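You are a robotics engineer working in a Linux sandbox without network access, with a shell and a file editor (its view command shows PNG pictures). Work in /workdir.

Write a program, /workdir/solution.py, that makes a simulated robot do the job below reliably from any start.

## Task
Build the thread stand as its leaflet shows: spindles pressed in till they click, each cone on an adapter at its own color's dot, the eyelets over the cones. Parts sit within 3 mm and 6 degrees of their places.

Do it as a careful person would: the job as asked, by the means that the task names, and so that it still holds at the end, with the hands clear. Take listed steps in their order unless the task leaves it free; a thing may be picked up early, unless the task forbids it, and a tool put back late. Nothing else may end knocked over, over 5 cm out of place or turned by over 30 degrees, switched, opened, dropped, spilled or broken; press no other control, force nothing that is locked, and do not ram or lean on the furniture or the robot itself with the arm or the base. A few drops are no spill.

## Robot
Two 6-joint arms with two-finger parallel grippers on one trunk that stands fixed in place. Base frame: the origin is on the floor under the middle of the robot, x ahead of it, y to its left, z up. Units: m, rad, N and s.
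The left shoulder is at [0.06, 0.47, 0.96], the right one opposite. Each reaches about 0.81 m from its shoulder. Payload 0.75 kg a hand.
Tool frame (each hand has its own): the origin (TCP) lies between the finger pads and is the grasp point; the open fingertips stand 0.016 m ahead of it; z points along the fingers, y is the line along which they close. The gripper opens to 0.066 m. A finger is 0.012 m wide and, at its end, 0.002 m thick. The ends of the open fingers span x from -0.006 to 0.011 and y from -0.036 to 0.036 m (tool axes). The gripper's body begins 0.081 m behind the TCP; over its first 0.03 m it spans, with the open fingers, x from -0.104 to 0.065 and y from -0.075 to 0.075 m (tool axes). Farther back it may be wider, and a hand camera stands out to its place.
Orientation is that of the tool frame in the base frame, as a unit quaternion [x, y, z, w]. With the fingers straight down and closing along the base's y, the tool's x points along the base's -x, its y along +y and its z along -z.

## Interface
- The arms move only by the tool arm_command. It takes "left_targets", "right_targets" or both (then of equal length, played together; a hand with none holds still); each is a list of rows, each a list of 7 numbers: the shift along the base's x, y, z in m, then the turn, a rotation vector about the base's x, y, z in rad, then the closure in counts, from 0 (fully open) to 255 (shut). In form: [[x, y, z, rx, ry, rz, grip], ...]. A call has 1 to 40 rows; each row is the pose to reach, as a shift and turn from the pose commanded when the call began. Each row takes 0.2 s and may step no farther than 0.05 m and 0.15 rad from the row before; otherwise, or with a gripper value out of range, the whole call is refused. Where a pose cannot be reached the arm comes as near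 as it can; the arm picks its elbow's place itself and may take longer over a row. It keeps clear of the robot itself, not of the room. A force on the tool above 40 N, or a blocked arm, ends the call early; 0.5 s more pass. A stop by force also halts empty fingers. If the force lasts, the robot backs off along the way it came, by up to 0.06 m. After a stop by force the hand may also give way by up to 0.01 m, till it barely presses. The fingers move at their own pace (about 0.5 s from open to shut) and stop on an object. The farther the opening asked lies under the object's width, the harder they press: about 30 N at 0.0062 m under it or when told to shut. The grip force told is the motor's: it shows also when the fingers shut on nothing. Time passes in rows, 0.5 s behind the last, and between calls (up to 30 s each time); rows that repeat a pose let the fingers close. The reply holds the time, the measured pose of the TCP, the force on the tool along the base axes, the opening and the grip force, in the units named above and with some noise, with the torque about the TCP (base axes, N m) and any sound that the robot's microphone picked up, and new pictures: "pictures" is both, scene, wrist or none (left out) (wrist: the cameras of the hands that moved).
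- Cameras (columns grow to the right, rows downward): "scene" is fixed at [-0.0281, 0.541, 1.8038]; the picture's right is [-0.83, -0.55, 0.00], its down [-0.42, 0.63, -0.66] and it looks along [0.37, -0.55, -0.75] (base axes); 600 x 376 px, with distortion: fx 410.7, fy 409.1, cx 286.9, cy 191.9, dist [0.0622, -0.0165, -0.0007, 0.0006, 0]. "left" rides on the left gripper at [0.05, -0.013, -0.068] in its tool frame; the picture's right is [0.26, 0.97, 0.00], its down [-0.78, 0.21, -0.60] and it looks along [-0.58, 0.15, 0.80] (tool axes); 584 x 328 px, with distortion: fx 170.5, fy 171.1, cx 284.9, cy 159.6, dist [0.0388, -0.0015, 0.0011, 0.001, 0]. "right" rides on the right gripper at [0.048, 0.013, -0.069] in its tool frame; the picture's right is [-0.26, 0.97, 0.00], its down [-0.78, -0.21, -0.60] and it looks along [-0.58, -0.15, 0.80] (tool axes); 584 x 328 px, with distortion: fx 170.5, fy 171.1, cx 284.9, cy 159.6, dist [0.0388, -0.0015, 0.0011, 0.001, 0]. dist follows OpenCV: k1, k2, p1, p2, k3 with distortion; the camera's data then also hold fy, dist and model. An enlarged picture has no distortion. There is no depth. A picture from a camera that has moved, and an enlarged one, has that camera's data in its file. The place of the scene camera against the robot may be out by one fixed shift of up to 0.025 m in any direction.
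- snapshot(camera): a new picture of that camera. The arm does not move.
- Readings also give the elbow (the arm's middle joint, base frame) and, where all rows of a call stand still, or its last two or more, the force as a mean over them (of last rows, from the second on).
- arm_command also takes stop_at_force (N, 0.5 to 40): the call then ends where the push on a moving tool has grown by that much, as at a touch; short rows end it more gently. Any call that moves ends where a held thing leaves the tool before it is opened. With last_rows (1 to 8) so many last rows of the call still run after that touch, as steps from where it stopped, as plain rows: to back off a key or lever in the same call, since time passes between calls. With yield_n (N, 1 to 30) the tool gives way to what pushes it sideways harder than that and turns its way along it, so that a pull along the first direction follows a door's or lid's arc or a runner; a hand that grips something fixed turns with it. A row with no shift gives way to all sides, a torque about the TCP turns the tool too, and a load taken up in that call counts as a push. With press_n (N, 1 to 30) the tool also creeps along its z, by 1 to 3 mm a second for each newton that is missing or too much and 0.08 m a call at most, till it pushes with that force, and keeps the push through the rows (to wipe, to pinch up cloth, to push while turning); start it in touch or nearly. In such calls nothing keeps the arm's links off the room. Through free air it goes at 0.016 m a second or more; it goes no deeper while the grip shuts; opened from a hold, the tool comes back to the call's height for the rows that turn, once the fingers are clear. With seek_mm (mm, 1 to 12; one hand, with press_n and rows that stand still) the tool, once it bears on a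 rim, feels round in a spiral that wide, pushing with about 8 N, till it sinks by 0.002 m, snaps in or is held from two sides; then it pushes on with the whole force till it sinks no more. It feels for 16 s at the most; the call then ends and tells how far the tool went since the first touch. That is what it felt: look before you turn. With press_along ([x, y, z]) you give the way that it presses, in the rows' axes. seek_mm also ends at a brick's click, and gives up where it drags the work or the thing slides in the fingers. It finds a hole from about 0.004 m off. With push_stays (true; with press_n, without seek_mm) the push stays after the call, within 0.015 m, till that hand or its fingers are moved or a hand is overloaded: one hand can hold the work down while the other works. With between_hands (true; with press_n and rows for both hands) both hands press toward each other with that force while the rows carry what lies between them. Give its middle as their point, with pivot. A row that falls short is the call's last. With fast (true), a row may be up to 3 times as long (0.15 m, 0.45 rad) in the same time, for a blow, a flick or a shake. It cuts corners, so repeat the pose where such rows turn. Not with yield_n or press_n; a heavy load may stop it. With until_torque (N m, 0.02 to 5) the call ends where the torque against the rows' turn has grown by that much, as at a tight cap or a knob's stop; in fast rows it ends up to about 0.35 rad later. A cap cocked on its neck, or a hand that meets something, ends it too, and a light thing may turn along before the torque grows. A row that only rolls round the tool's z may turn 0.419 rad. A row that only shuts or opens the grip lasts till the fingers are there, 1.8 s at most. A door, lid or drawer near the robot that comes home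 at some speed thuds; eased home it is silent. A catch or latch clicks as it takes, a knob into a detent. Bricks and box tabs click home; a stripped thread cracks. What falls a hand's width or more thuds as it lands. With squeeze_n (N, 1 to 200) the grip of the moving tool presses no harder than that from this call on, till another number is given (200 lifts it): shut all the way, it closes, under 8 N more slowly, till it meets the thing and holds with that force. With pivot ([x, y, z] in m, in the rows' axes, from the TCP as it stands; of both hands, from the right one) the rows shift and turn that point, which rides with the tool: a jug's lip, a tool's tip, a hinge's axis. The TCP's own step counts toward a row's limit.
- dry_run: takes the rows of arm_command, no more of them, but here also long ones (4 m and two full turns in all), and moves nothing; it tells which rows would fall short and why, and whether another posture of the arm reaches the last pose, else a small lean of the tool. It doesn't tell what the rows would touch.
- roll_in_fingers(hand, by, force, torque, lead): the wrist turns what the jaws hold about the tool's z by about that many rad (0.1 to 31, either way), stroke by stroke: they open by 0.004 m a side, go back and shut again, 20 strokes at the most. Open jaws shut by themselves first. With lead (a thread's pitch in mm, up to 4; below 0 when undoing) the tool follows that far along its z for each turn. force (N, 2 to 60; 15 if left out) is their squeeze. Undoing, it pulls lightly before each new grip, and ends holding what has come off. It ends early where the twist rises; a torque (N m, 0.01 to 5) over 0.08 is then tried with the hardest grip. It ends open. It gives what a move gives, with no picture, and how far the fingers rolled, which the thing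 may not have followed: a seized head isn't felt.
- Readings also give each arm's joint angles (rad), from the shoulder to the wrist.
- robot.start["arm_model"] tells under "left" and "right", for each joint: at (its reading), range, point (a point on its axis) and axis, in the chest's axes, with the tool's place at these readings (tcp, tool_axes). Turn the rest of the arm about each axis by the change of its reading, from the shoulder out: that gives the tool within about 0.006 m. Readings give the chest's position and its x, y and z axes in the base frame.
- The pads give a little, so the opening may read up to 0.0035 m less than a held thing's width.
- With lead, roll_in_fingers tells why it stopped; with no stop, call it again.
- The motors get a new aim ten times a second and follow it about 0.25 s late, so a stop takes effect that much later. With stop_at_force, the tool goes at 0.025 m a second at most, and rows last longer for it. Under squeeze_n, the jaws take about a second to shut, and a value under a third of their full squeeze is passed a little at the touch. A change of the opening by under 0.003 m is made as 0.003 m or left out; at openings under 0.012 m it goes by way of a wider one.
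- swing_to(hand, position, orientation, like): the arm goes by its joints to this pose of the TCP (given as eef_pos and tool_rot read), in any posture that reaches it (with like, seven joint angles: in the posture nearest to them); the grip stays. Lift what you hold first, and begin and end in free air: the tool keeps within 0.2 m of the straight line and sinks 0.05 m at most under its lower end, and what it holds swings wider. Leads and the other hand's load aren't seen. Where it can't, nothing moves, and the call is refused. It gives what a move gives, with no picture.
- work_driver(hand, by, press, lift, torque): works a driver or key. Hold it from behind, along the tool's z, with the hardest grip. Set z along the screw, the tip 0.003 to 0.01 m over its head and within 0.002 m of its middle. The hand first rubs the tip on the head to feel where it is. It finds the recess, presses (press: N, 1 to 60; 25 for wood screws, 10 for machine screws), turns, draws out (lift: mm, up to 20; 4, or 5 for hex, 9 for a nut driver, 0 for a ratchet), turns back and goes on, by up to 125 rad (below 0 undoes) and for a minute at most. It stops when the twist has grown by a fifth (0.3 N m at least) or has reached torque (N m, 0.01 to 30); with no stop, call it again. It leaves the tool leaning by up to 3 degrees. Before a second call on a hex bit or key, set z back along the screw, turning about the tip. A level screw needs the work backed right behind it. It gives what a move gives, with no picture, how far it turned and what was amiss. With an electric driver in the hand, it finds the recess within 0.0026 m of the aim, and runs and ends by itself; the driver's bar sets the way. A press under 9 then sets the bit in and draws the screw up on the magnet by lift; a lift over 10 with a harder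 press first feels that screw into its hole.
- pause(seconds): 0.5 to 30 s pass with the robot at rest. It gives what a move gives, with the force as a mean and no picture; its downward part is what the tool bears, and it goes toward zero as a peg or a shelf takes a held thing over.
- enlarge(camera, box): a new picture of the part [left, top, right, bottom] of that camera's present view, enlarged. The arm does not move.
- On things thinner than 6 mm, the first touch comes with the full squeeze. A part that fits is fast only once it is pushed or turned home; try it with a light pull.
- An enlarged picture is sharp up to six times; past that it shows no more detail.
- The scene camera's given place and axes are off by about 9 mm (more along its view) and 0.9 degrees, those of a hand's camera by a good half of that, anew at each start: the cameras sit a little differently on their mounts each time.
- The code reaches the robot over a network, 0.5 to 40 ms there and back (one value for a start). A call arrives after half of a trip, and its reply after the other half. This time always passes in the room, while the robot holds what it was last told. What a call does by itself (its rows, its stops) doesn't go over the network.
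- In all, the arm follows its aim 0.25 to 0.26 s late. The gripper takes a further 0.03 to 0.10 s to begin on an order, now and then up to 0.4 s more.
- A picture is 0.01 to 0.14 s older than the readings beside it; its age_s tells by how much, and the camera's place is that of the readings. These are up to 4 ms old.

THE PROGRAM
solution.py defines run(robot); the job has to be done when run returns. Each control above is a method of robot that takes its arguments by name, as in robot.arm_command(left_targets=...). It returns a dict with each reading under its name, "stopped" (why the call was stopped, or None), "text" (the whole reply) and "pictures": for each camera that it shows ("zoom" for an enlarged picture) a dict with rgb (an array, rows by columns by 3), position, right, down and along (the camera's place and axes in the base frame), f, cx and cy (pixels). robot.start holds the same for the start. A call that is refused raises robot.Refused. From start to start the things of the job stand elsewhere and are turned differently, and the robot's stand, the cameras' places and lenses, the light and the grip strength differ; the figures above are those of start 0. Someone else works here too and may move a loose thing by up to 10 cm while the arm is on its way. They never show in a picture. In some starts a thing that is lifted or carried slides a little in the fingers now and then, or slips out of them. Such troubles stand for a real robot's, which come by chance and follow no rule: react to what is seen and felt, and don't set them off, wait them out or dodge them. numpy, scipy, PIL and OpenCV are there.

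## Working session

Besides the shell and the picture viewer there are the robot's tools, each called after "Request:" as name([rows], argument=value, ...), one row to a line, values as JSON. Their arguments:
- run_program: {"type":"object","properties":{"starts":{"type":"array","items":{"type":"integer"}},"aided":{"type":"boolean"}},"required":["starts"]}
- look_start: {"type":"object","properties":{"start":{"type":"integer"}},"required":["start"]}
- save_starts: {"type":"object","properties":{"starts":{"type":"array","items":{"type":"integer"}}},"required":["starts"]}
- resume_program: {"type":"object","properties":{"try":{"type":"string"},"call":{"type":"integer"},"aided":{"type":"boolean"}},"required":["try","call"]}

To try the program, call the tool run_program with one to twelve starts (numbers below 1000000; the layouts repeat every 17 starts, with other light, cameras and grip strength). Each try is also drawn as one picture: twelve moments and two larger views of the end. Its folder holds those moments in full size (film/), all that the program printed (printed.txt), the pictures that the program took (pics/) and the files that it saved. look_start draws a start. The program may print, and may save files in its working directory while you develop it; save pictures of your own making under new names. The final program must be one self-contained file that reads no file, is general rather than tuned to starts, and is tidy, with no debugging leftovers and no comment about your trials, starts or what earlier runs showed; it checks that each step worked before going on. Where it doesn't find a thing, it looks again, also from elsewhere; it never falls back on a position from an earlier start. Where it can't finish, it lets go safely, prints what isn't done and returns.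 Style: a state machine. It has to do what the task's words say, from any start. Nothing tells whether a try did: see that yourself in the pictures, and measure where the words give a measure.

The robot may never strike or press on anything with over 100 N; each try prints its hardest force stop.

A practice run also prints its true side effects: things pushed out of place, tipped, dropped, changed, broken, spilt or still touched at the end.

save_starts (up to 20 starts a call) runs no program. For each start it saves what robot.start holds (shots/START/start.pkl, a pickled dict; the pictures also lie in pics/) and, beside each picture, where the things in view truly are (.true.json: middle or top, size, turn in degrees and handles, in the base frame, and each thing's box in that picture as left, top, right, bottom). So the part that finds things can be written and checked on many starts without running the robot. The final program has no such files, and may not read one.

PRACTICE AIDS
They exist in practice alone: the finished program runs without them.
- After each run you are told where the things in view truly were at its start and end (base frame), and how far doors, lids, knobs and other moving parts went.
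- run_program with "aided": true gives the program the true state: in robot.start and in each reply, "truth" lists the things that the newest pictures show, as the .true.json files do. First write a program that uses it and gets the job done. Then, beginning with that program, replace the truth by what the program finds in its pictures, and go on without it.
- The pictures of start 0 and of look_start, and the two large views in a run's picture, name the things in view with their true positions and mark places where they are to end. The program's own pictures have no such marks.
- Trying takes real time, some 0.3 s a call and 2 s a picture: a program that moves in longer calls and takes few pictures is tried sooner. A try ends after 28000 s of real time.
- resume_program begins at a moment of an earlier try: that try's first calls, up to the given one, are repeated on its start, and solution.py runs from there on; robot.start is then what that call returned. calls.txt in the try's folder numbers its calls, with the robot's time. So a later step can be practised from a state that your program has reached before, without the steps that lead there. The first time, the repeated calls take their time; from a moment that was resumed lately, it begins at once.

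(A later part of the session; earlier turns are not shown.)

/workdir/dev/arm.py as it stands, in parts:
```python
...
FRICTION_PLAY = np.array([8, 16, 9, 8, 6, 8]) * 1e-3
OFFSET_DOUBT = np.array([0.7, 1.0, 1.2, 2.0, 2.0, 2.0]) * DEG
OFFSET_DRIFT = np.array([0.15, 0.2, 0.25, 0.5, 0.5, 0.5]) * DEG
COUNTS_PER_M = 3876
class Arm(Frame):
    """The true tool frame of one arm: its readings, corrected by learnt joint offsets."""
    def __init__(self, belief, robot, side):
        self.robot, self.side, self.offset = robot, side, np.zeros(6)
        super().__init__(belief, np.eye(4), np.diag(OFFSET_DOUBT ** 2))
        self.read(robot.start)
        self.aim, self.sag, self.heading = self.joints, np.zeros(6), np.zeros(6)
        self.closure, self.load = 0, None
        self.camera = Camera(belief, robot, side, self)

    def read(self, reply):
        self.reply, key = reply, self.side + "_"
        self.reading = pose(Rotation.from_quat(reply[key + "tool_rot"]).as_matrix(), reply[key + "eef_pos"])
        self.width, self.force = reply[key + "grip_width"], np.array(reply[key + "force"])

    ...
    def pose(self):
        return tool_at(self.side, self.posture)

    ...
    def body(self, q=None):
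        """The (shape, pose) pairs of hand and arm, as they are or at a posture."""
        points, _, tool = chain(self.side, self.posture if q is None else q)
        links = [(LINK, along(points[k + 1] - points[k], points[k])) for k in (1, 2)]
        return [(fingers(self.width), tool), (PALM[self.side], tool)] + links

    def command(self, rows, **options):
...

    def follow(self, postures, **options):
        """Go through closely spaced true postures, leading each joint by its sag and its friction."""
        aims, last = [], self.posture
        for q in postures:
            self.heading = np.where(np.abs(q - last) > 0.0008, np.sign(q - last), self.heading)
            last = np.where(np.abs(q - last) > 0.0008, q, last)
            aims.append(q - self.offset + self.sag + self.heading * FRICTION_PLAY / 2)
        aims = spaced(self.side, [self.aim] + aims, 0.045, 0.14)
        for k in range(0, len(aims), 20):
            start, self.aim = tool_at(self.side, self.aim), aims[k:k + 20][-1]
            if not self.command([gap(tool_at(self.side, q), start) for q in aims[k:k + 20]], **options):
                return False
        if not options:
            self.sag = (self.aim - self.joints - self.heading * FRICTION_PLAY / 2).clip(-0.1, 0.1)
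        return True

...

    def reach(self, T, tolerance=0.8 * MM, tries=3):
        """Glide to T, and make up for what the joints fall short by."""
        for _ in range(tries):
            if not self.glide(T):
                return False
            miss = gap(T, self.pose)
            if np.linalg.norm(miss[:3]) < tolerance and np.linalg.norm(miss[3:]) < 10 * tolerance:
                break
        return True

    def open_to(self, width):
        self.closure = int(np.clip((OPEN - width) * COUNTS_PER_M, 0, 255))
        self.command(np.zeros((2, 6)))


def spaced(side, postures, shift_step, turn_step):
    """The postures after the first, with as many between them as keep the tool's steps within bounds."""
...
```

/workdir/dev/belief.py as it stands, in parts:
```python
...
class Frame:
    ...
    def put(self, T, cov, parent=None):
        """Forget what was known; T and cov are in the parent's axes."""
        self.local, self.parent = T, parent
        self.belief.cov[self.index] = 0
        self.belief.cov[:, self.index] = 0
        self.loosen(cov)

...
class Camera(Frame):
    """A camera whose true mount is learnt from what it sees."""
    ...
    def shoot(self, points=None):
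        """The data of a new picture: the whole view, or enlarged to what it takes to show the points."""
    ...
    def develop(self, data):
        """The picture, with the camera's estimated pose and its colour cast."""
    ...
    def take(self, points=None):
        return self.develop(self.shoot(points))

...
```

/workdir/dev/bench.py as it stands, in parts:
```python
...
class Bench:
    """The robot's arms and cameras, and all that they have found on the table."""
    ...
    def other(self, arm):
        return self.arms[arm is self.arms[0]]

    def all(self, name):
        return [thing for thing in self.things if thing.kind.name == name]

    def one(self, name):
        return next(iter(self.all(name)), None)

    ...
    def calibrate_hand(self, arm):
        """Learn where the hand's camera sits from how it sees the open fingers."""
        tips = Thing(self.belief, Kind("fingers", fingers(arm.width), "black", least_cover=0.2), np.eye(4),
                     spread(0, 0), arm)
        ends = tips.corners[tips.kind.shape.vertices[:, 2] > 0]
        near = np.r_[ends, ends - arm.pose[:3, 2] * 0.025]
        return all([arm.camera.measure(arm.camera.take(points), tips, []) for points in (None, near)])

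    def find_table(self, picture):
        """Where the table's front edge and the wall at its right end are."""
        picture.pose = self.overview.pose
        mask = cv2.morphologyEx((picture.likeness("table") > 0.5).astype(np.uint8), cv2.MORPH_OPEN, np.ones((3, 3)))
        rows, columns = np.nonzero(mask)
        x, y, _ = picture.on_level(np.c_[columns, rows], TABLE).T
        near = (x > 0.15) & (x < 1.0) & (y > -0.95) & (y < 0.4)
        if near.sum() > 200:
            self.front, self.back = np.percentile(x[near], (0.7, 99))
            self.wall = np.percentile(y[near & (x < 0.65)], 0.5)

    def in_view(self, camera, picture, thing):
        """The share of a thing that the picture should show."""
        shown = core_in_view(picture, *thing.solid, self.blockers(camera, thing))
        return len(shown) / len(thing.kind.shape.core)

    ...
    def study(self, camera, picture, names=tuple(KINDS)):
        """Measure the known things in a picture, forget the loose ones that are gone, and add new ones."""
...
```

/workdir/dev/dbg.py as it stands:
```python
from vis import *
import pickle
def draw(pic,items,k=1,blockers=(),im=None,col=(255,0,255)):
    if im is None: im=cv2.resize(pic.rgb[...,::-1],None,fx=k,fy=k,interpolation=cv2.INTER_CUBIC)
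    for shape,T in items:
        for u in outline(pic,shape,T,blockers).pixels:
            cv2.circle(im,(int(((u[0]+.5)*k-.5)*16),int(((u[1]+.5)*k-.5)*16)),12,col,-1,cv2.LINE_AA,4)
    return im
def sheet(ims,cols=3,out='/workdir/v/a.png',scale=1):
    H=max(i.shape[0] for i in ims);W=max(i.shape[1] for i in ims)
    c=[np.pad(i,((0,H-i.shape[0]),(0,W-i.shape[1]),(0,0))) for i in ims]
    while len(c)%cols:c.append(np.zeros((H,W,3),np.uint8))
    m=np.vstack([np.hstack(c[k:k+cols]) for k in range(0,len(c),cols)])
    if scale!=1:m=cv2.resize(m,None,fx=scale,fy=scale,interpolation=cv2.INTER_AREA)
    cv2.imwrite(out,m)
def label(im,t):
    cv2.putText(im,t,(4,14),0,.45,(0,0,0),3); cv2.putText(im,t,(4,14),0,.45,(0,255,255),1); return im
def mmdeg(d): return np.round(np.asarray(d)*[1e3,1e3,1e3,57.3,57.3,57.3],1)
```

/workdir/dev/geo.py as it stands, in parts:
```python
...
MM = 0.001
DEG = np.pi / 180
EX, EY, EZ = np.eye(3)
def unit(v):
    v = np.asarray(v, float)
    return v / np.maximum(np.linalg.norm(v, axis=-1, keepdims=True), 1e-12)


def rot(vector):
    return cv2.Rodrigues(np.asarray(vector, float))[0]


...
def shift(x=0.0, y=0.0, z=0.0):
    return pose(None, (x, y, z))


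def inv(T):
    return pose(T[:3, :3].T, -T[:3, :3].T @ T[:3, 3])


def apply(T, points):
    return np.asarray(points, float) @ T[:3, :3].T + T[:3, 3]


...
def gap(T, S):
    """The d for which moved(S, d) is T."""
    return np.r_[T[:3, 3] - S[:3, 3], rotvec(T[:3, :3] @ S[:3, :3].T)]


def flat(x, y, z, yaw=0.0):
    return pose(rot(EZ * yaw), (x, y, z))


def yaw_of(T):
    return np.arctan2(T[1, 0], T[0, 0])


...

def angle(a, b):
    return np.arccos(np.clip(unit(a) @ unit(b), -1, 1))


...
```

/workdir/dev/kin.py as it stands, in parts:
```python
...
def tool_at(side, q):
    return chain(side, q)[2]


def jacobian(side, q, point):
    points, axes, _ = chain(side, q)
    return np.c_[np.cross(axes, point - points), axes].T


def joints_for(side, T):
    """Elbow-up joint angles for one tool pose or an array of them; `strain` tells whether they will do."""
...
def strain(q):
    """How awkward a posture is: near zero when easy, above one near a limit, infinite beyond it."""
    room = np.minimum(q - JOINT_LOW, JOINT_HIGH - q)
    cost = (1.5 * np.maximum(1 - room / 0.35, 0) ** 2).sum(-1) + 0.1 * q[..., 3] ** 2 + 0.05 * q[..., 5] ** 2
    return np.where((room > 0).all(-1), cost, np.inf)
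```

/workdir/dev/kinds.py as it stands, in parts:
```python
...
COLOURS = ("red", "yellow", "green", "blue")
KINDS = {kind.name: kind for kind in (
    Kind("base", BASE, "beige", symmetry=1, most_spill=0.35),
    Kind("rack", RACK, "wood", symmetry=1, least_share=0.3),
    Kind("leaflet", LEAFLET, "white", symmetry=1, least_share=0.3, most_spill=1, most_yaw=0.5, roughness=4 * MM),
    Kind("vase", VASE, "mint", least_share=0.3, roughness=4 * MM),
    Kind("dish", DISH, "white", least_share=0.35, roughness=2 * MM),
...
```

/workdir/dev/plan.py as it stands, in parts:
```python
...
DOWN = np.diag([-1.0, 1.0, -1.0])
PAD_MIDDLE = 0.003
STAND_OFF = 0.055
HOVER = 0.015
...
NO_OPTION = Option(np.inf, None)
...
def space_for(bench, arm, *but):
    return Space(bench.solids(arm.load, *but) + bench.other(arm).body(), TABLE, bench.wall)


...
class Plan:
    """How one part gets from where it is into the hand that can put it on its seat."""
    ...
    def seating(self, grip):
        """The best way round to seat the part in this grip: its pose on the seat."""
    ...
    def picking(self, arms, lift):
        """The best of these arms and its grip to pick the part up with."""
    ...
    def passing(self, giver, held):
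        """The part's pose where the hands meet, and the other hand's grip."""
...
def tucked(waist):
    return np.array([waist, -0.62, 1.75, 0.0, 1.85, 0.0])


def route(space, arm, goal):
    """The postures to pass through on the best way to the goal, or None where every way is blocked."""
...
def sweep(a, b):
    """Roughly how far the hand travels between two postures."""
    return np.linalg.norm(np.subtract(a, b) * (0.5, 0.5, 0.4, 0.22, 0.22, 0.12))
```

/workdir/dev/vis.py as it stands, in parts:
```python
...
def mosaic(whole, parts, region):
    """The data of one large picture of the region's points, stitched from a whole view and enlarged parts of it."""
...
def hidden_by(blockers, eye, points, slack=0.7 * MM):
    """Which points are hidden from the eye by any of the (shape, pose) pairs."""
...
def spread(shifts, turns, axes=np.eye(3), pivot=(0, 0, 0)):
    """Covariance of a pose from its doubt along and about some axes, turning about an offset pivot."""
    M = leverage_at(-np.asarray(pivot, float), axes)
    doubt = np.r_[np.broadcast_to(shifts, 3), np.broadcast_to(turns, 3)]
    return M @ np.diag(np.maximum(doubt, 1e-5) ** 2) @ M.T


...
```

```bash
cd /workdir/dev; python - <<'E'
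s=open('arm.py').read()
s=s.replace('''OFFSET_DOUBT = np.array([0.7, 1.0, 1.2, 2.0, 2.0, 2.0]) * DEG
''','''OFFSET_DOUBT = np.array([1.3, 1.1, 1.6, 2.8, 2.2, 3.3]) * DEG
''')
s=s.replace('''        super().__init__(belief, np.eye(4), np.diag(OFFSET_DOUBT ** 2))
        self.read(robot.start)
''','''        self.read(robot.start)
        reach = jacobian(side, self.joints, self.reading[:3, 3])[:3] / (9 * MM)
        super().__init__(belief, np.eye(4), np.linalg.inv(np.diag(OFFSET_DOUBT ** -2) + reach.T @ reach))
''')
s=s.replace("self.closure, self.load = 0, None","self.closure, self.load, self.grip = 0, None, None")
s=s.replace('''    def follow(self, postures, **options):''','''    def follow(self, postures, free=True, **options):''')
s=s.replace('''        if not options:
            self.sag = (self.aim - self.joints - self.heading * FRICTION_PLAY / 2).clip(-0.1, 0.1)''','''        if free:
            self.sag = (self.aim - self.joints - self.heading * FRICTION_PLAY / 2).clip(-0.1, 0.1)''')
a=s.index('    def reach(self'); b=s.index('    def open_to')
s=s[:a]+'''    def travel(self, way):
        return self.follow(spaced(self.side, way, 0.03, 0.1))

'''+s[b:]
open('arm.py','w').write(s)

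s=open('bench.py').read()
s=s.replace('''    def find_table(self, picture):''','''    def panorama(self):
        """One sharp picture of the whole table from the fixed camera."""
        camera = self.overview
        whole = camera.shoot()
        self.find_table(camera.develop(whole))
        ends = np.linspace(self.wall, 0.42, 7)
        tiles = [camera.shoot(box_corners((self.front, a, TABLE), (self.front + 0.33, b, TABLE + 0.05)))
                 for a, b in zip(ends, ends[1:])]
        region = box_corners((self.front - 0.03, self.wall, TABLE), (self.back, 0.42, TABLE + 0.25))
        return camera.develop(mosaic(whole, tiles, region))

    def find_table(self, picture):''')
open('bench.py','w').write(s)
s=open('geo.py').read()
s=s.replace('''def angle(a, b):''','''def box_corners(low, high):
    return np.array([(x, y, z) for x in (low[0], high[0]) for y in (low[1], high[1]) for z in (low[2], high[2])])


def angle(a, b):''')
open('geo.py','w').write(s)
E
cat > job.py <<'E'
from plan import *
from enum import Enum, auto

# ---------------------------------------------------------------- the job

State = Enum("State", "SURVEY NEXT_STEP PICK PASS SEAT RECOVER FINISH END")
LIFT = 0.04


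class Setback(Exception):
    """A move did not do what it was meant to."""


@dataclass(eq=False)
class Step:
    """One part to fit: on which earlier step's part, where on it, and how far it slides on."""
    name: str
    host: "Step"
    seat: np.ndarray
    lead: float
    part: Thing = None

    @property
    def target(self):
        return self.host.part.pose @ self.seat


def leaflet_steps(base, colours):
    plate = Step("base", None, None, 0, base)
    spindles = [Step("spindle", plate, shift(*hole), PEG) for hole in HOLES]
    adapters = [Step("adapter", spindle, shift(z=FLANGE), SPINDLE_TOP - FLANGE) for spindle in spindles]
    cones = [Step(colour + " cone", spindle, shift(z=FLANGE), SPINDLE_TOP - FLANGE)
             for colour, spindle in zip(colours, spindles)]
    mast = Step("mast", plate, shift(*SOCKET_MOUTH) @ shift(z=-0.02), 0.02)
    return spindles + adapters + cones + [mast, Step("bar", mast, shift(z=MAST_SHOULDER), MAST_TOP - MAST_SHOULDER)]


class Builder:
    def __init__(self, robot):
        self.bench, self.steps, self.step, self.part = Bench(robot), [], None, None
        self.state = State.SURVEY

    def advance(self):
        try:
            self.state = getattr(self, self.state.name.lower())()
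        except Setback as setback:
            print(f"{self.state.name.lower()}: {setback}")
            self.state = State.RECOVER

    # ---- states

    def survey(self):
        bench = self.bench
        for arm in bench.arms:
            bench.calibrate_hand(arm)
            arm.travel([arm.posture, self.rest_posture(arm)])
        bench.study(bench.overview, bench.panorama())
        for arm, name in zip(bench.arms, ("rack", "base")):
            self.look_down_on(arm, bench.one(name).middle)
            self.park(arm)
        self.steps = leaflet_steps(bench.one("base"), COLOURS)
        return State.NEXT_STEP

    def next_step(self):
        self.step = next((step for step in self.steps if not step.part), None)
        return State.PICK if self.step else State.FINISH

    def pick(self):
        bench = self.bench
        parts = [thing for thing in bench.all(self.step.name) if not thing.parent]
        options = [(self.plan(part).picking(bench.arms, LIFT), part) for part in parts]
        option, self.part = min(options, key=lambda o: o[0].cost, default=(NO_OPTION, None))
        if not option.choice:
            raise Setback("no grip")
        arm, grip = option.choice
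        self.park(bench.other(arm))
        self.take_hold(arm, grip)
        arm.glide(shift(z=LIFT) @ arm.pose)
        self.check_hold(arm)
        return self.onward(arm)

    def pass_(self):
        giver = self.part.parent
        taker = self.bench.other(giver)
        option = self.plan(self.part).passing(giver, giver.grip)
        if not option.choice:
            raise Setback("no way to hand it over")
        meeting, grip = option.choice
        self.go(giver, meeting @ giver.grip.pose)
        self.check_hold(giver)
        self.take_hold(taker, grip)
        self.let_go(giver)
        self.park(giver)
        self.check_hold(taker)
        return self.onward(taker)

    def seat(self):
        arm, step, part = self.part.parent, self.step, self.part
        seat = self.plan(part).seating(arm.grip).choice
        twist = inv(step.target) @ seat

        def tool(height):
            return step.target @ twist @ shift(z=height) @ inv(part.local)

        self.go(arm, tool(step.lead + HOVER))
        for height in (0.008, 0.003):
            self.sight(arm)
            arm.glide(tool(step.lead + height), 0.004)
        self.sight(arm)
        self.insert(arm, tool)
        part.put(step.seat @ twist, spread(0.3 * MM, 1 * DEG), step.host.part)
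        step.part = part
        self.let_go(arm)
        return State.NEXT_STEP

    def recover(self):
        return State.END

    def finish(self):
        for arm in self.bench.arms:
            self.park(arm)
        return State.END

    # ---- moves

    def plan(self, part):
        return Plan(self.bench, part, self.step.target, self.step.lead)

    def onward(self, arm):
        plan = self.plan(self.part)
        return State.SEAT if arm is plan.fitter and plan.seating(arm.grip).choice is not None else State.PASS

    def go(self, arm, goal):
        """Travel to a tool pose or a posture, round whatever is in the way."""
        goal = joints_for(arm.side, goal) if goal.ndim == 2 else goal
        way = route(space_for(self.bench, arm), arm, goal) if np.isfinite(strain(goal)) else None
        if way is None:
            raise Setback(f"no free way for the {arm.side} hand")
        if not arm.travel(way):
            raise Setback(f"the {arm.side} hand was stopped on its way")

    def rest_posture(self, arm):
        """The tucked posture that hides least of the table from the fixed camera."""
        table = np.array([(x, y, TABLE) for x in np.arange(0.3, 0.7, 0.04) for y in np.arange(-0.68, 0.42, 0.04)])
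        postures = [tucked(waist) for waist in ((0.9, 0.6, 1.2, 1.5) if arm.side == "left" else (0.0, 0.3, 0.6))]
        eye = self.bench.overview.pose[:3, 3]
        return min(postures, key=lambda q: hidden_by(arm.body(q), eye, table, 0.02).sum())

    def park(self, arm):
        rest = self.rest_posture(arm)
        if sweep(arm.posture, rest) > 0.05:
            self.go(arm, rest)

    def look_down_on(self, arm, point):
        """Study the table round a point with the hand's camera, from well above."""
        heading = yaw_of(flat(0, 0, 0, np.arctan2(*(point - SHOULDER[arm.side])[1::-1])))
        views = np.array([pose(R, point * (1, 1, 0) + EZ * (TABLE + 0.24) - R @ (0.048, 0, 0) * (1, 1, 0)
                               - rot(EZ * heading) @ EX * back)
                          for back in (0.05, 0.1, 0.15, 0.2) for lean in (-10, 0, 10, 20)
                          for R in [rot(EZ * heading / 2) @ rot(-EY * lean * DEG) @ DOWN]])
        aim = unit(point - views[:, :3, 3]) @ np.eye(3)
        off_axis = np.arccos((aim * (views[:, :3, :3] @ unit((-0.42, 0, 0.9)))).sum(1))
        self.go(arm, views[np.argmin(strain(joints_for(arm.side, views)) + 8 * off_axis ** 2)])
        self.bench.study(arm.camera, arm.camera.take(box_corners(point - (0.12, 0.17, 0), point + (0.08, 0.17, 0))))

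    def take_hold(self, arm, grip):
        bench, part = self.bench, self.part
        self.go(arm, part.pose @ grip.pose @ shift(z=-STAND_OFF))
        arm.open_to(grip.opening)
        picture = arm.camera.take()
        for thing in bench.things:
            if thing is not part and bench.in_view(arm.camera, picture, thing) > 0.4 and thing.kind.roughness < MM:
                bench.measure(arm.camera, picture, thing)
        if not bench.measure(arm.camera, picture, part):
            raise Setback(f"the {part.kind.name} is not where it was")
        arm.glide(part.pose @ grip.pose @ shift(z=-0.024))
        if not bench.measure(arm.camera, arm.camera.take(part.corners), part):
            raise Setback(f"the {part.kind.name} is not where it was")
        arm.glide(part.pose @ grip.pose, 0.006)
        held = inv(arm.pose) @ part.pose
        arm.open_to(0)
        if not -4.5 * MM < arm.width - grip.width < 2 * MM:
            raise Setback(f"the fingers closed to {arm.width / MM:.1f} mm")
        held[:3, 3] -= EY * apply(held @ grip.pose, (PAD_MIDDLE, 0, 0.006))[1]
        part.put(held, spread((1.5 * MM, MM, 1.5 * MM), (2 * DEG, 4 * DEG, 2 * DEG), pivot=-held[:3, 3]), arm)
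        arm.load, arm.grip = part, grip

    def check_hold(self, arm):
        part = arm.load
        if not self.bench.measure(arm.camera, arm.camera.take(part.corners), part):
            raise Setback(f"the {part.kind.name} is not in the hand")
        arm.grip = arm.grip._replace(pose=inv(part.local))

    def let_go(self, arm):
        arm.open_to(arm.grip.opening)
        arm.load = None
        arm.glide(arm.pose @ shift(z=-STAND_OFF))

    def sight(self, arm):
        bench, part, host = self.bench, arm.load, self.step.host.part
        middle = apply(self.step.target, EZ * self.step.lead)
        region = np.r_[part.corners, box_corners(middle - (0.04, 0.05, 0), middle + (0.04, 0.05, 0))]
        for camera in (arm.camera, bench.overview):
            picture = camera.take(region)
            for thing in dict.fromkeys((bench.one("base"), host, part)):
                if bench.in_view(camera, picture, thing) > 0.1:
                    bench.measure(camera, picture, thing)

    def insert(self, arm, tool):
        step = self.step
        if step.name in ("spindle", "mast", "bar"):
            arm.command(np.zeros((3, 6)), press_n=20 if step.name == "spindle" else 10, seek_mm=4, press_along=[0, 0, -1])
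            print(arm.reply["text"][-400:])
        else:
            arm.glide(tool(0.0), 0.005, free=False)


setattr(Builder, "pass", Builder.pass_)


def run(robot):
    builder = Builder(robot)
    while builder.state is not State.END:
        builder.advance()
E
cat > harness.py <<'E'
"""dev only: logging, state pickles, overlays"""
import os; os.environ['OMP_NUM_THREADS']=os.environ['OPENBLAS_NUM_THREADS']='1'
import sys,time,pickle,glob,re,traceback
import job,shapes,kinds,belief,arm as armmod,bench as benchmod,plan
from job import *
from dbg import draw,label,mmdeg,sheet
cv2.setNumThreads(1)
np.set_printoptions(precision=2,suppress=True,linewidth=200)
SH={k:v for k,v in vars(shapes).items() if isinstance(v,Shape)}
LOG=None
def log(*a):
    if LOG: print(*a,file=LOG,flush=True)
class Rec:
    def __init__(s,r,n=0): s.r=r; s.start=r.start; s.n=n; s.truth=[]; s.Refused=getattr(r,'Refused',Exception); s.last=None
    def __getattr__(s,name):
        f=getattr(s.r,name)
        def call(**k):
            s.n+=1; r=f(**k); s.last=r
            if r.get('truth'): s.truth=r['truth']
            if name=='arm_command':
                side='left' if 'left_targets' in k else 'right'; rows=k[side+'_targets']
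                ex={a:b for a,b in k.items() if a not in('left_targets','right_targets','pictures')}
                snd=[l for l in r['text'].split('\n') if not re.match(r'(t|left_\w+( \w+)?|right_\w+( \w+)?|chest \w+|truth):',l) and l.strip()]
                log(f"#{s.n} {side[0]} {len(rows)} rows g{rows[-1][6]} {ex or ''} F{np.array(r[side+'_force'])} w{r[side+'_grip_width']*1e3:.1f} {r['stopped'] or ''} {' | '.join(snd)[:500]}")
            return r
        return call
class Pk(pickle.Pickler):
    def persistent_id(s,o):
        if isinstance(o,Rec): return 'robot'
        if isinstance(o,Shape): return 'shape:'+next((k for k,v in SH.items() if v is o),'THIMBLE')
        if isinstance(o,Kind): return 'kind:'+o.name
class Un(pickle.Unpickler):
    def persistent_load(s,p):
        if p=='robot': return s.robot
        a,b=p.split(':'); return SH[b] if a=='shape' else KINDS.get(b)
def load(fn,robot=None):
    u=Un(open(fn,'rb')); u.robot=robot; return u.load()
def save(b,fn): Pk(open(fn,'wb')).dump(b)
REC=None; PIC={}
def flush():
    if PIC.get('im') is not None: cv2.imwrite(f"ov/{PIC['n']:03d}.jpg",label(PIC['im'],f"{PIC['n']} "+' '.join(PIC['txt'])),[1,88])
    PIC.clear()
def install():
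    M0=Camera.measure; G0=Arm.glide; T0=Arm.travel
    def measure(s,picture,thing,blockers,seen=None):
        T=inv(s.pose)@thing.pose; f=M0(s,picture,thing,blockers,seen)
        if PIC.get('p') is not picture: flush(); PIC.update(p=picture,n=REC.n,im=None,txt=[])
        d=gap(inv(s.pose)@thing.pose,T); picture.pose=s.pose
        PIC['im']=draw(picture,[thing.solid],blockers=blockers,im=PIC['im'],col=(255,0,255) if f else (0,0,255)); PIC['txt'].append(thing.kind.name[:4]+(f'{f.share:.2f}' if f else 'X'))
        log(f"   #{REC.n} {s.name} {'new ' if seen is not None else ''}{thing.kind.name} "+(f"sh{f.share:.2f} cov{f.cover:.2f} sup{f.support:.0f} d{mmdeg(d)}" if f else 'FAILED'))
        return f
    def glide(s,T,*a,**k):
        r=G0(s,T,*a,**k); log(f'      glide miss {mmdeg(gap(s.pose,T))}'); return r
    def travel(s,way):
        r=T0(s,way); log(f'      travel {len(way)-1} legs miss {mmdeg(gap(s.pose,tool_at(s.side,way[-1])))} q{s.joints} off{s.offset/DEG}'); return r
    Camera.measure=measure; Arm.glide=glide; Arm.travel=travel
def run(robot,resume=None,until=lambda b:False,tweak=None):
    global LOG,REC
    LOG=open('log.txt','w'); os.makedirs('ov',exist_ok=True); os.makedirs('st',exist_ok=True); install()
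    REC=Rec(robot,resume[1] if resume else 0); t0=time.time()
    b=load(sorted(glob.glob(f'/workdir/runs/{resume[0]}/st/{resume[1]:04d}_*'))[0],REC) if resume else Builder(REC)
    if tweak: tweak(b)
    try:
        while b.state is not State.END and not until(b):
            k=sum(1 for s in b.steps if s.part)
            log(f"== call {REC.n} {b.state.name} {b.step.name if b.step else ''} done {k} wall {time.time()-t0:.0f} cpu {time.process_time():.0f}")
            save(b,f'st/{REC.n:04d}_{b.state.name}.pkl'); b.advance()
    except Exception: traceback.print_exc(file=sys.stdout)
    flush(); save(b,f'st/{REC.n:04d}_zend.pkl')
    print(f'done {sum(1 for s in b.steps if s.part)} calls {REC.n} wall {time.time()-t0:.0f} cpu {time.process_time():.0f}')
E
cat > ../solution.py <<'E'
import sys; sys.path.insert(0,'/workdir/dev')
import harness
def run(robot):
    harness.run(robot, until=lambda b: sum(1 for s in b.steps if s.part)>=1)
E
cat > ov.py <<'E'
"""ov.py RUN COLS SCALE n n n... (or a-b) -> v/a.png"""
import sys,glob,cv2
from dbg import sheet
run=sorted(glob.glob(f'/workdir/runs/{sys.argv[1]}*'))[0]; fs=[]
for a in sys.argv[4:]:
    lo,hi=(a.split('-')*2)[:2]
    fs+=[f for f in sorted(glob.glob(run+'/ov/*.jpg')) if int(lo)<=int(f.split('/')[-1][:-4])<=int(hi)]
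ims=[cv2.imread(f) for f in fs]; ims=[cv2.resize(i,None,fx=600/i.shape[1],fy=600/i.shape[1],interpolation=cv2.INTER_AREA) if i.shape[1]>600 and len(ims)>2 else i for i in ims]
sheet(ims,int(sys.argv[2]),scale=float(sys.argv[3]))
E
python -c "import harness"
```

```text
(no output)
```

Request:
run_program(starts=[5,16], aided=true)

```text
start 5: the program ran to its end; ended at 100 s after 39 calls; force stops 0; side effects: threads spindle0 is still touched; picture: runs/013_start5/film.png
truly, at the start (base frame, m): thread stand base middle [0.57, -0.19, 0.928], turned -90.0 degrees; cone adapter middle [0.484, -0.054, 0.922], turned 112.0 degrees; red thread cone middle [0.479, -0.47, 0.95], turned -81.0 degrees; cone adapter middle [0.47, -0.152, 0.922], turned -99.0 degrees; yellow thread cone middle [0.531, -0.395, 0.95], turned -63.0 degrees; cone adapter middle [0.462, -0.2, 0.922], turned -3.0 degrees; green thread cone middle [0.436, -0.32, 0.95], turned 142.0 degrees; cone adapter middle [0.48, -0.251, 0.922], turned -98.0 degrees; blue thread cone middle [0.56, -0.508, 0.95], turned -68.0 degrees; flat mast middle [0.51, 0.057, 0.994], turned -79.0 degrees; thread guide bar middle [0.636, -0.445, 0.917], turned -90.0 degrees; cone spindle middle [0.517, 0.26, 0.935], turned -24.0 degrees; cone spindle middle [0.478, 0.224, 0.963], turned -79.0 degrees; cone spindle middle [0.456, 0.118, 0.934], turned -158.0 degrees; cone spindle middle [0.548, 0.02, 0.922], turned 163.0 degrees; spindle rack middle [0.488, 0.173, 0.923], turned -79.0 degrees
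truly, at the end (base frame, m): thread stand base middle [0.57, -0.19, 0.928], turned -90.0 degrees; cone adapter middle [0.484, -0.054, 0.922], turned 112.0 degrees; red thread cone middle [0.479, -0.47, 0.95], turned -81.0 degrees; cone adapter middle [0.47, -0.152, 0.922], turned -99.0 degrees; yellow thread cone middle [0.531, -0.395, 0.95], turned -63.0 degrees; cone adapter middle [0.462, -0.2, 0.922], turned -3.0 degrees; green thread cone middle [0.436, -0.32, 0.95], turned 142.0 degrees; blue thread cone middle [0.56, -0.508, 0.95], turned -68.0 degrees; flat mast middle [0.51, 0.057, 0.994], turned -79.0 degrees; thread guide bar middle [0.636, -0.445, 0.917], turned -90.0 degrees; cone spindle middle [0.454, 0.059, 1.098], turned 77.0 degrees; cone spindle middle [0.478, 0.224, 0.963], turned -79.0 degrees; cone spindle middle [0.456, 0.118, 0.934], turned -158.0 degrees; cone spindle middle [0.548, 0.02, 0.922], turned 163.0 degrees; spindle rack middle [0.488, 0.173, 0.923], turned -79.0 degrees; spool of red thread middle [0.58, 0.11, 0.93], turned 90.0 degrees
pass: the spindle is not where it was
done 0 calls 39 wall 148 cpu 59

start 16: the program ran to its end; ended at 91 s after 46 calls; force stops 0; side effects: none; picture: runs/013_start16/film.png
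truly, at the start (base frame, m): thread stand base middle [0.512, -0.216, 0.928], turned -87.0 degrees; cone adapter middle [0.36, -0.062, 0.922], turned -110.0 degrees; red thread cone middle [0.357, -0.533, 0.95], turned 26.0 degrees; cone adapter middle [0.42, -0.224, 0.922], turned -107.0 degrees; yellow thread cone middle [0.444, -0.402, 0.95], turned -109.0 degrees; cone adapter middle [0.336, -0.155, 0.922], turned -41.0 degrees; green thread cone middle [0.365, -0.448, 0.95], turned -97.0 degrees; cone adapter middle [0.355, -0.288, 0.922], turned 52.0 degrees; blue thread cone middle [0.461, -0.5, 0.95], turned -5.0 degrees; flat mast middle [0.417, 0.023, 0.994], turned -85.0 degrees; thread guide bar middle [0.542, -0.519, 0.917], turned -92.0 degrees; cone spindle middle [0.357, 0.224, 0.922], turned -143.0 degrees; cone spindle middle [0.401, 0.192, 0.963], turned -85.0 degrees; cone spindle middle [0.407, 0.135, 0.963], turned -85.0 degrees; cone spindle middle [0.339, -0.015, 0.922], turned 71.0 degrees; thread stand leaflet middle [0.694, -0.24, 1.042], turned -90.0 degrees
truly, at the end (base frame, m): thread stand base middle [0.512, -0.216, 0.928], turned -87.0 degrees; cone adapter middle [0.36, -0.062, 0.922], turned -110.0 degrees; red thread cone middle [0.357, -0.533, 0.95], turned 26.0 degrees; cone adapter middle [0.42, -0.224, 0.922], turned -107.0 degrees; yellow thread cone middle [0.444, -0.402, 0.95], turned -109.0 degrees; cone adapter middle [0.336, -0.155, 0.922], turned -41.0 degrees; green thread cone middle [0.365, -0.448, 0.95], turned -97.0 degrees; blue thread cone middle [0.461, -0.5, 0.95], turned -5.0 degrees; flat mast middle [0.417, 0.024, 0.994], turned -85.0 degrees; thread guide bar middle [0.542, -0.519, 0.917], turned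 -92.0 degrees; cone spindle middle [0.357, 0.224, 0.922], turned -143.0 degrees; cone spindle middle [0.401, 0.193, 0.963], turned -85.0 degrees; cone spindle middle [0.492, -0.118, 0.955], turned -68.0 degrees; cone spindle middle [0.339, -0.015, 0.922], turned 71.0 degrees; thimble middle [0.54, -0.02, 0.92], turned 90.0 degrees; spool of red thread middle [0.48, 0.06, 0.93], turned 90.0 degrees
ht_grip_width: 0.0096
right_gripper_force: 32.8
right_joint angles: [0.908, 0.384, 0.0, 1.742, -1.447, 0.723, 1.883]
right_elbow: [0.163, -0.338, 1.2158]
right joints allow a turn about the tool's z of: [1.047, -4.887]
the right tool went since the first touch: [-0.0015, -0.0007, -0.003]
chest position: [-0.0004, -0.0001, 0.96]
chest axes: [[1.0, 0.0, 0.0003], [0.0, 1.0, 0.0], [-0.0003, 0.0, 1.0]]
done 1 calls 46 wall 119 cpu 20
```

```bash
cd /workdir; grep -v ' new ' runs/013_start16/log.txt | cut -c1-230; echo; grep -v ' new ' runs/013_start5/log.txt | tail -22 | cut -c1-200; cd dev; python ov.py 013_start16 4 .8 15-50
```

```text
== call 0 SURVEY  done 0 wall 0 cpu 0
   #1 left fingers sh0.92 cov0.73 sup124 d[  3.7  -3.  -11.3   0.2   0.3   0. ]
   #2 left fingers sh0.93 cov0.84 sup99 d[ 0. -0. -0.  0.  0.  0.]
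#3 l 13 rows g0  F[1.9 1.2 4.1] w65.9  left joints allow a turn about the tool's z of: [2.967, -2.967]
      travel 1 legs miss [ 0.  -0.5  2.9  0.4 -0.5 -0.3] q[ 1.21 -0.62  1.74 -0.01  1.85  0.01] off[0. 0. 0. 0. 0. 0.]
   #4 right fingers sh0.88 cov0.68 sup114 d[ 0.8 -0.9  0.5  0.2 -0.2 -0.1]
   #5 right fingers sh0.87 cov0.66 sup88 d[ 0.  -0.   0.   0.1 -0.2 -0. ]
#6 r 8 rows g0  F[2.4 0.8 3.1] w65.9  right joints allow a turn about the tool's z of: [2.967, -2.967]
      travel 1 legs miss [ 0.5 -0.8  0.8  0.4 -0.5  0.2] q[-0.02 -0.62  1.75  0.01  1.84 -0.01] off[0. 0. 0. 0. 0. 0.]
#14 l 20 rows g0  F[-4.2  1.7 -4.1] w65.9  left joints allow a turn about the tool's z of: [3.316, -2.793]
#15 l 5 rows g0  F[-5.   4.1 -3.2] w65.9  left joints allow a turn about the tool's z of: [3.316, -2.618]
      travel 1 legs miss [-1.1  1.3 -9.4  1.5  0.4  0.2] q[-0.71  0.08  1.2   0.02  1.88 -0.33] off[0. 0. 0. 0. 0. 0.]
   #16 left rack sh0.74 cov0.91 sup75 d[-4.7 11.1  5.8 -1.1  1.8 -3.5]
   #16 left spool sh0.59 cov0.92 sup13 d[ 0.1  0.3  0.2 -0.   0.  -0. ]
   #16 left spindle sh0.81 cov0.98 sup92 d[-0.5 -0.3 -0.7 -0.1  0.3  0.3]
   #16 left spindle sh0.80 cov0.99 sup84 d[-0.  -0.4 -0.4 -0.  -0.   0.1]
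   #16 left spindle sh0.97 cov0.92 sup134 d[-0.2 -0.1  0.2 -0.   0.  -0.1]
   #16 left spindle sh0.91 cov1.00 sup40 d[ 0.1 -0.2  0.4  0.1  0.   0.1]
#17 l 20 rows g0  F[2.9 2.  3.1] w65.9  left joints allow a turn about the tool's z of: [3.142, -2.967]
#18 l 4 rows g0  F[1.3 1.4 3. ] w65.9  left joints allow a turn about the tool's z of: [2.967, -2.967]
      travel 1 legs miss [ 2.1  0.   9.5  1.  -1.1 -0.3] q[ 1.2  -0.62  1.72 -0.01  1.84 -0.06] off[ 0.17 -0.07  0.02 -0.54  1.17  3.61]
#19 r 9 rows g0  F[-4.1 -3.7 -4.7] w65.9  right joints allow a turn about the tool's z of: [2.793, -3.316]
      travel 1 legs miss [-1.6  0.2 -4.4 -0.7  0.8 -0.2] q[ 0.51 -0.04  1.35 -0.05  1.69  0.25] off[0. 0. 0. 0. 0. 0.]
   #20 right base sh0.93 cov0.94 sup291 d[ 0.4 -8.7 -3.6  0.9  0.6 -1. ]
   #20 right yellow cone sh0.91 cov0.83 sup58 d[ 0.6 -0.4 -0.6 -0.  -0.   0.1]
   #20 right adapter sh0.84 cov0.74 sup88 d[ 0.7 -0.1 -0.6  0.  -0.   0. ]
#21 r 9 rows g0  F[ 2.2 -0.2  3.2] w65.9  right joints allow a turn about the tool's z of: [2.967, -2.967]
      travel 1 legs miss [ 0.4 -0.4  4.6  0.3 -1.   0.2] q[-0.01 -0.62  1.74  0.01  1.86 -0.03] off[-0.22 -0.04 -0.09 -0.24 -0.72  0.86]
== call 21 NEXT_STEP  done 0 wall 34 cpu 13
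== call 21 PICK spindle done 0 wall 34 cpu 13
#22 l 3 rows g0  F[0.5 1.7 2.9] w65.9  left joints allow a turn about the tool's z of: [3.142, -2.967]
      travel 1 legs miss [-1.6 -0.  -0.1  0.4  0.3  0.3] q[ 0.9  -0.62  1.75  0.02  1.83 -0.07] off[ 0.07 -0.03 -0.03 -0.53  1.17  3.58]
#23 r 20 rows g0  F[-1.3 -2.8 -1.9] w65.9  right joints allow a turn about the tool's z of: [2.269, -3.665]
#24 r 18 rows g0  F[1.1 1.7 2. ] w65.9  right joints allow a turn about the tool's z of: [1.571, -4.363]
      travel 2 legs miss [-12.6   6.1  -8.5  -0.5  -0.5   1. ] q[ 1.35  0.74  1.01 -1.06  0.96  1.4 ] off[-0.22 -0.04 -0.09 -0.24 -0.72  0.86]
#25 r 2 rows g158  F[0.3 2.1 1.1] w25.3  right joints allow a turn about the tool's z of: [1.571, -4.363]
   #26 right rack FAILED
   #26 right spindle sh0.90 cov0.89 sup62 d[-7.3  2.9 11.8 -0.3 -1.  -0.6]
   #26 right spindle sh0.88 cov0.55 sup135 d[ 0.1 -1.1  1.8 -0.3  0.2 -0.7]
   #26 right spindle sh0.84 cov0.98 sup63 d[-0.1 -0.6 -0.   0.1 -0.1  0.2]
#27 r 5 rows g158  F[ -2.9 -10.3  -0.1] w25.3  right joints allow a turn about the tool's z of: [1.745, -4.363]
      glide miss [ 0.3 -4.  -7.5 -0.3  0.4  0.1]
   #28 right spindle sh0.90 cov0.77 sup165 d[ 0.5  0.5 -0.5  0.3 -0.1  0.1]
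#29 r 4 rows g158  F[ -5.2 -13.   -0.4] w25.3  right joints allow a turn about the tool's z of: [1.745, -4.189]
      glide miss [-1.4  1.1 -0.1 -0.4  0.1  0.2]
#30 r 2 rows g255  F[-2.6 -4.8  0.5] w9.6  right joints allow a turn about the tool's z of: [1.745, -4.189]
#31 r 4 rows g255  F[-0.4 -2.2 -2.4] w9.6  right joints allow a turn about the tool's z of: [1.92, -4.014]
      glide miss [ 0.8  0.9 -8.1 -0.1  0.3  0.1]
   #32 right spindle sh0.89 cov0.81 sup157 d[-0.9  0.3 -1.4  0.4  0.3 -2.1]
== call 32 SEAT spindle done 0 wall 53 cpu 19
#33 r 20 rows g255  F[0.7 3.3 3.8] w9.6  right joints allow a turn about the tool's z of: [2.967, -2.967]
#34 r 20 rows g255  F[-3.8 -4.7 -1.4] w9.6  right joints allow a turn about the tool's z of: [1.745, -4.189]
#35 r 6 rows g255  F[-0.3  0.6  2.2] w9.6  right joints allow a turn about the tool's z of: [1.222, -4.712]
      travel 4 legs miss [ 3.2  2.  17.3  1.  -1.5 -0.4] q[ 0.91  0.34  1.67 -1.31  0.76  1.73] off[ 0.86  0.25 -0.02 -0.57 -1.1   2.04]
   #36 right base sh0.86 cov0.97 sup106 d[-1.5 -2.   0.6  0.  -0.1 -0.2]
   #36 right spindle sh0.79 cov0.79 sup125 d[-0.  0.  0.  0. -0.  0.]
   #37 scene base sh0.77 cov0.87 sup70 d[-0.1 -0.1 -0.7  0.  -0.   0. ]
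   #37 scene spindle sh0.85 cov0.99 sup62 d[ 0.1  0.5  0.2  0.1  0.  -0.1]
#38 r 7 rows g255  F[-0.5 -0.4  0.9] w9.6  right joints allow a turn about the tool's z of: [1.222, -4.712]
      glide miss [ 1.8  1.1 -0.9 -0.4 -0.3 -0.1]
   #39 right base sh0.80 cov0.98 sup132 d[-0.5  0.7  0.1 -0.1 -0.  -0.2]
   #39 right spindle sh0.86 cov0.78 sup145 d[ 0.  -0.   0.1  0.  -0.   0. ]
   #40 scene base sh0.73 cov0.98 sup49 d[-0.  -0.  -0.3  0.   0.   0. ]
   #40 scene spindle sh0.85 cov0.98 sup59 d[ 0.3 -0.1 -0.1 -0.1  0.  -0. ]
#41 r 2 rows g255  F[1.2 0.4 2. ] w9.6  right joints allow a turn about the tool's z of: [1.222, -4.712]
      glide miss [ 0.1  0.7  0.1 -0.1 -0.1  0. ]
   #42 right base sh0.79 cov0.93 sup138 d[ 1.2  0.6 -0.2 -0.   0.1  0.2]
   #42 right spindle sh0.84 cov0.77 sup142 d[ 0. -0.  0.  0. -0.  0.]
   #43 scene base sh0.78 cov0.99 sup60 d[ 0.  -0.  -0.3  0.   0.   0. ]
   #43 scene spindle sh0.77 cov0.95 sup56 d[-0.1 -0.2  0.  -0.  -0.   0. ]
#44 r 3 rows g255 {'press_n': 20, 'seek_mm': 4, 'press_along': [0, 0, -1]} F[-7.2 -4.4 10.3] w9.6  right joints allow a turn about the tool's z of: [1.047, -4.887] | the right tool went since the first touch: [-0.0015, -0.0007, -0
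#45 r 2 rows g158  F[-2.6 -3.2  5.1] w25.8  right joints allow a turn about the tool's z of: [1.047, -4.887]
#46 r 5 rows g158  F[ 4.2  4.5 -2.1] w25.6  right joints allow a turn about the tool's z of: [1.047, -4.887]
      glide miss [  4.5  -6.8 -22.8  -0.2   0.3  -0.1]

#27 l 5 rows g158  F[-3.8  1.4  1.1] w24.8  left joints allow a turn about the tool's z of: [3.142, -2.793]
      glide miss [-1.5  1.8 -3.1  0.   0.   0. ]
#28 l 2 rows g255  F[ 3.4 -0.8  1.5] w7.3  left joints allow a turn about the tool's z of: [3.142, -2.793]
#29 l 4 rows g255  F[-1.   1.4 -3.5] w7.3  left joints allow a turn about the tool's z of: [3.142, -2.793]
      glide miss [ 0.1  0.3 -5.6  0.5  1.  -0. ]
   #30 left spindle sh0.88 cov0.58 sup70 d[ 0.1  1.4 -1.8  0.3  0.3 -0.1]
== call 30 PASS spindle done 0 wall 129 cpu 57
#31 l 20 rows g255  F[ 1.6 -0.4  2.2] w6.9  left joints allow a turn about the tool's z of: [4.014, -2.094]
#32 l 1 rows g255  F[ 1.9 -0.7  2.7] w6.9  left joints allow a turn about the tool's z of: [3.84, -2.094]
      travel 3 legs miss [-1.7 -1.4  7.6  0.5 -1.2  1. ] q[-0.58  0.32  1.4  -1.01  0.88 -0.89] off[ 1.49 -0.27  0.25 -3.57  0.78  0.88]
   #33 left spindle sh0.82 cov0.58 sup67 d[-0.   0.2 -0.2 -0.2 -0.1  0. ]
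#34 r 20 rows g0  F[-4.9 -4.8 -2.8] w65.9  right joints allow a turn about the tool's z of: [3.491, -2.443]
#35 r 6 rows g0  F[-3.2 -5.4 -2.5] w65.9  right joints allow a turn about the tool's z of: [3.665, -2.269]
      travel 1 legs miss [-10.7   5.9 -15.8  -2.1   1.    1.9] q[ 1.05  0.23  1.33 -0.32  0.59 -0.72] off[ 0.02  0.64 -0.9  -0.24  1.87  1.44]
#36 r 2 rows g158  F[-3.1 -6.4 -2.4] w25.0  right joints allow a turn about the tool's z of: [3.665, -2.269]
   #37 right rack sh0.73 cov0.54 sup80 d[-0.2  2.2  3.  -0.3 -0.3  0.3]
   #37 right spindle sh0.68 cov0.79 sup40 d[ 0.2  0.   0.2 -0.   0.1 -0.1]
   #37 right spindle sh0.69 cov0.51 sup82 d[ 4.1  1.5  1.1  0.1 -0.6  0.3]
#38 r 3 rows g158  F[-3.5 -6.9 -2.7] w25.0  right joints allow a turn about the tool's z of: [3.665, -2.269]
      glide miss [ 0.6 -0.7 -1.3  0.   0.2 -0. ]
   #39 right spindle FAILED
== call 39 RECOVER spindle done 0 wall 148 cpu 59
```

View /workdir/v/a.png

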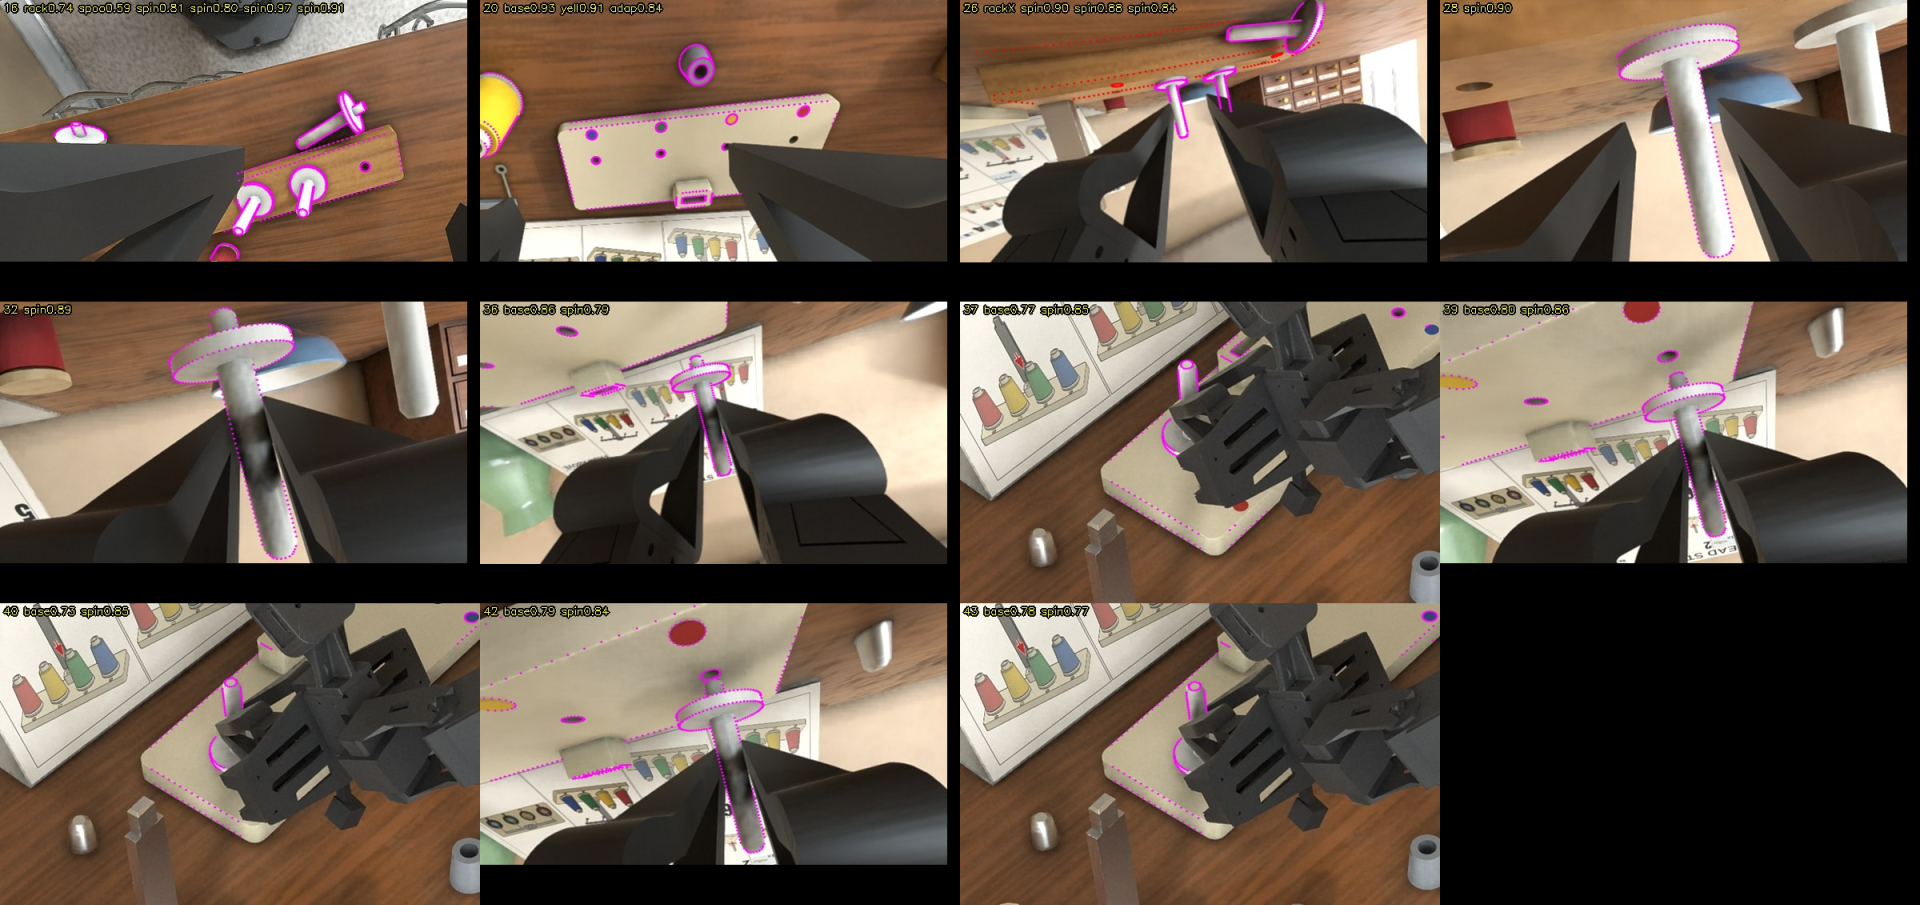

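```bash
cd /workdir/dev; python ov.py 013_start5 3 1 22-39; grep -n '#44' ../runs/013_start16/log.txt; tail -3 ../runs/013_start16/calls.txt; sed -n 43,44p ../runs/013_start16/calls.txt
```

```text
93:#44 r 3 rows g255 {'press_n': 20, 'seek_mm': 4, 'press_along': [0, 0, -1]} F[-7.2 -4.4 10.3] w9.6  right joints allow a turn about the tool's z of: [1.047, -4.887] | the right tool went since the first touch: [-0.0015, -0.0007, -0.003]
44 88.7 s arm_command
45 89.6 s arm_command
46 91.1 s arm_command
43 70.9 s enlarge
44 88.7 s arm_command
```

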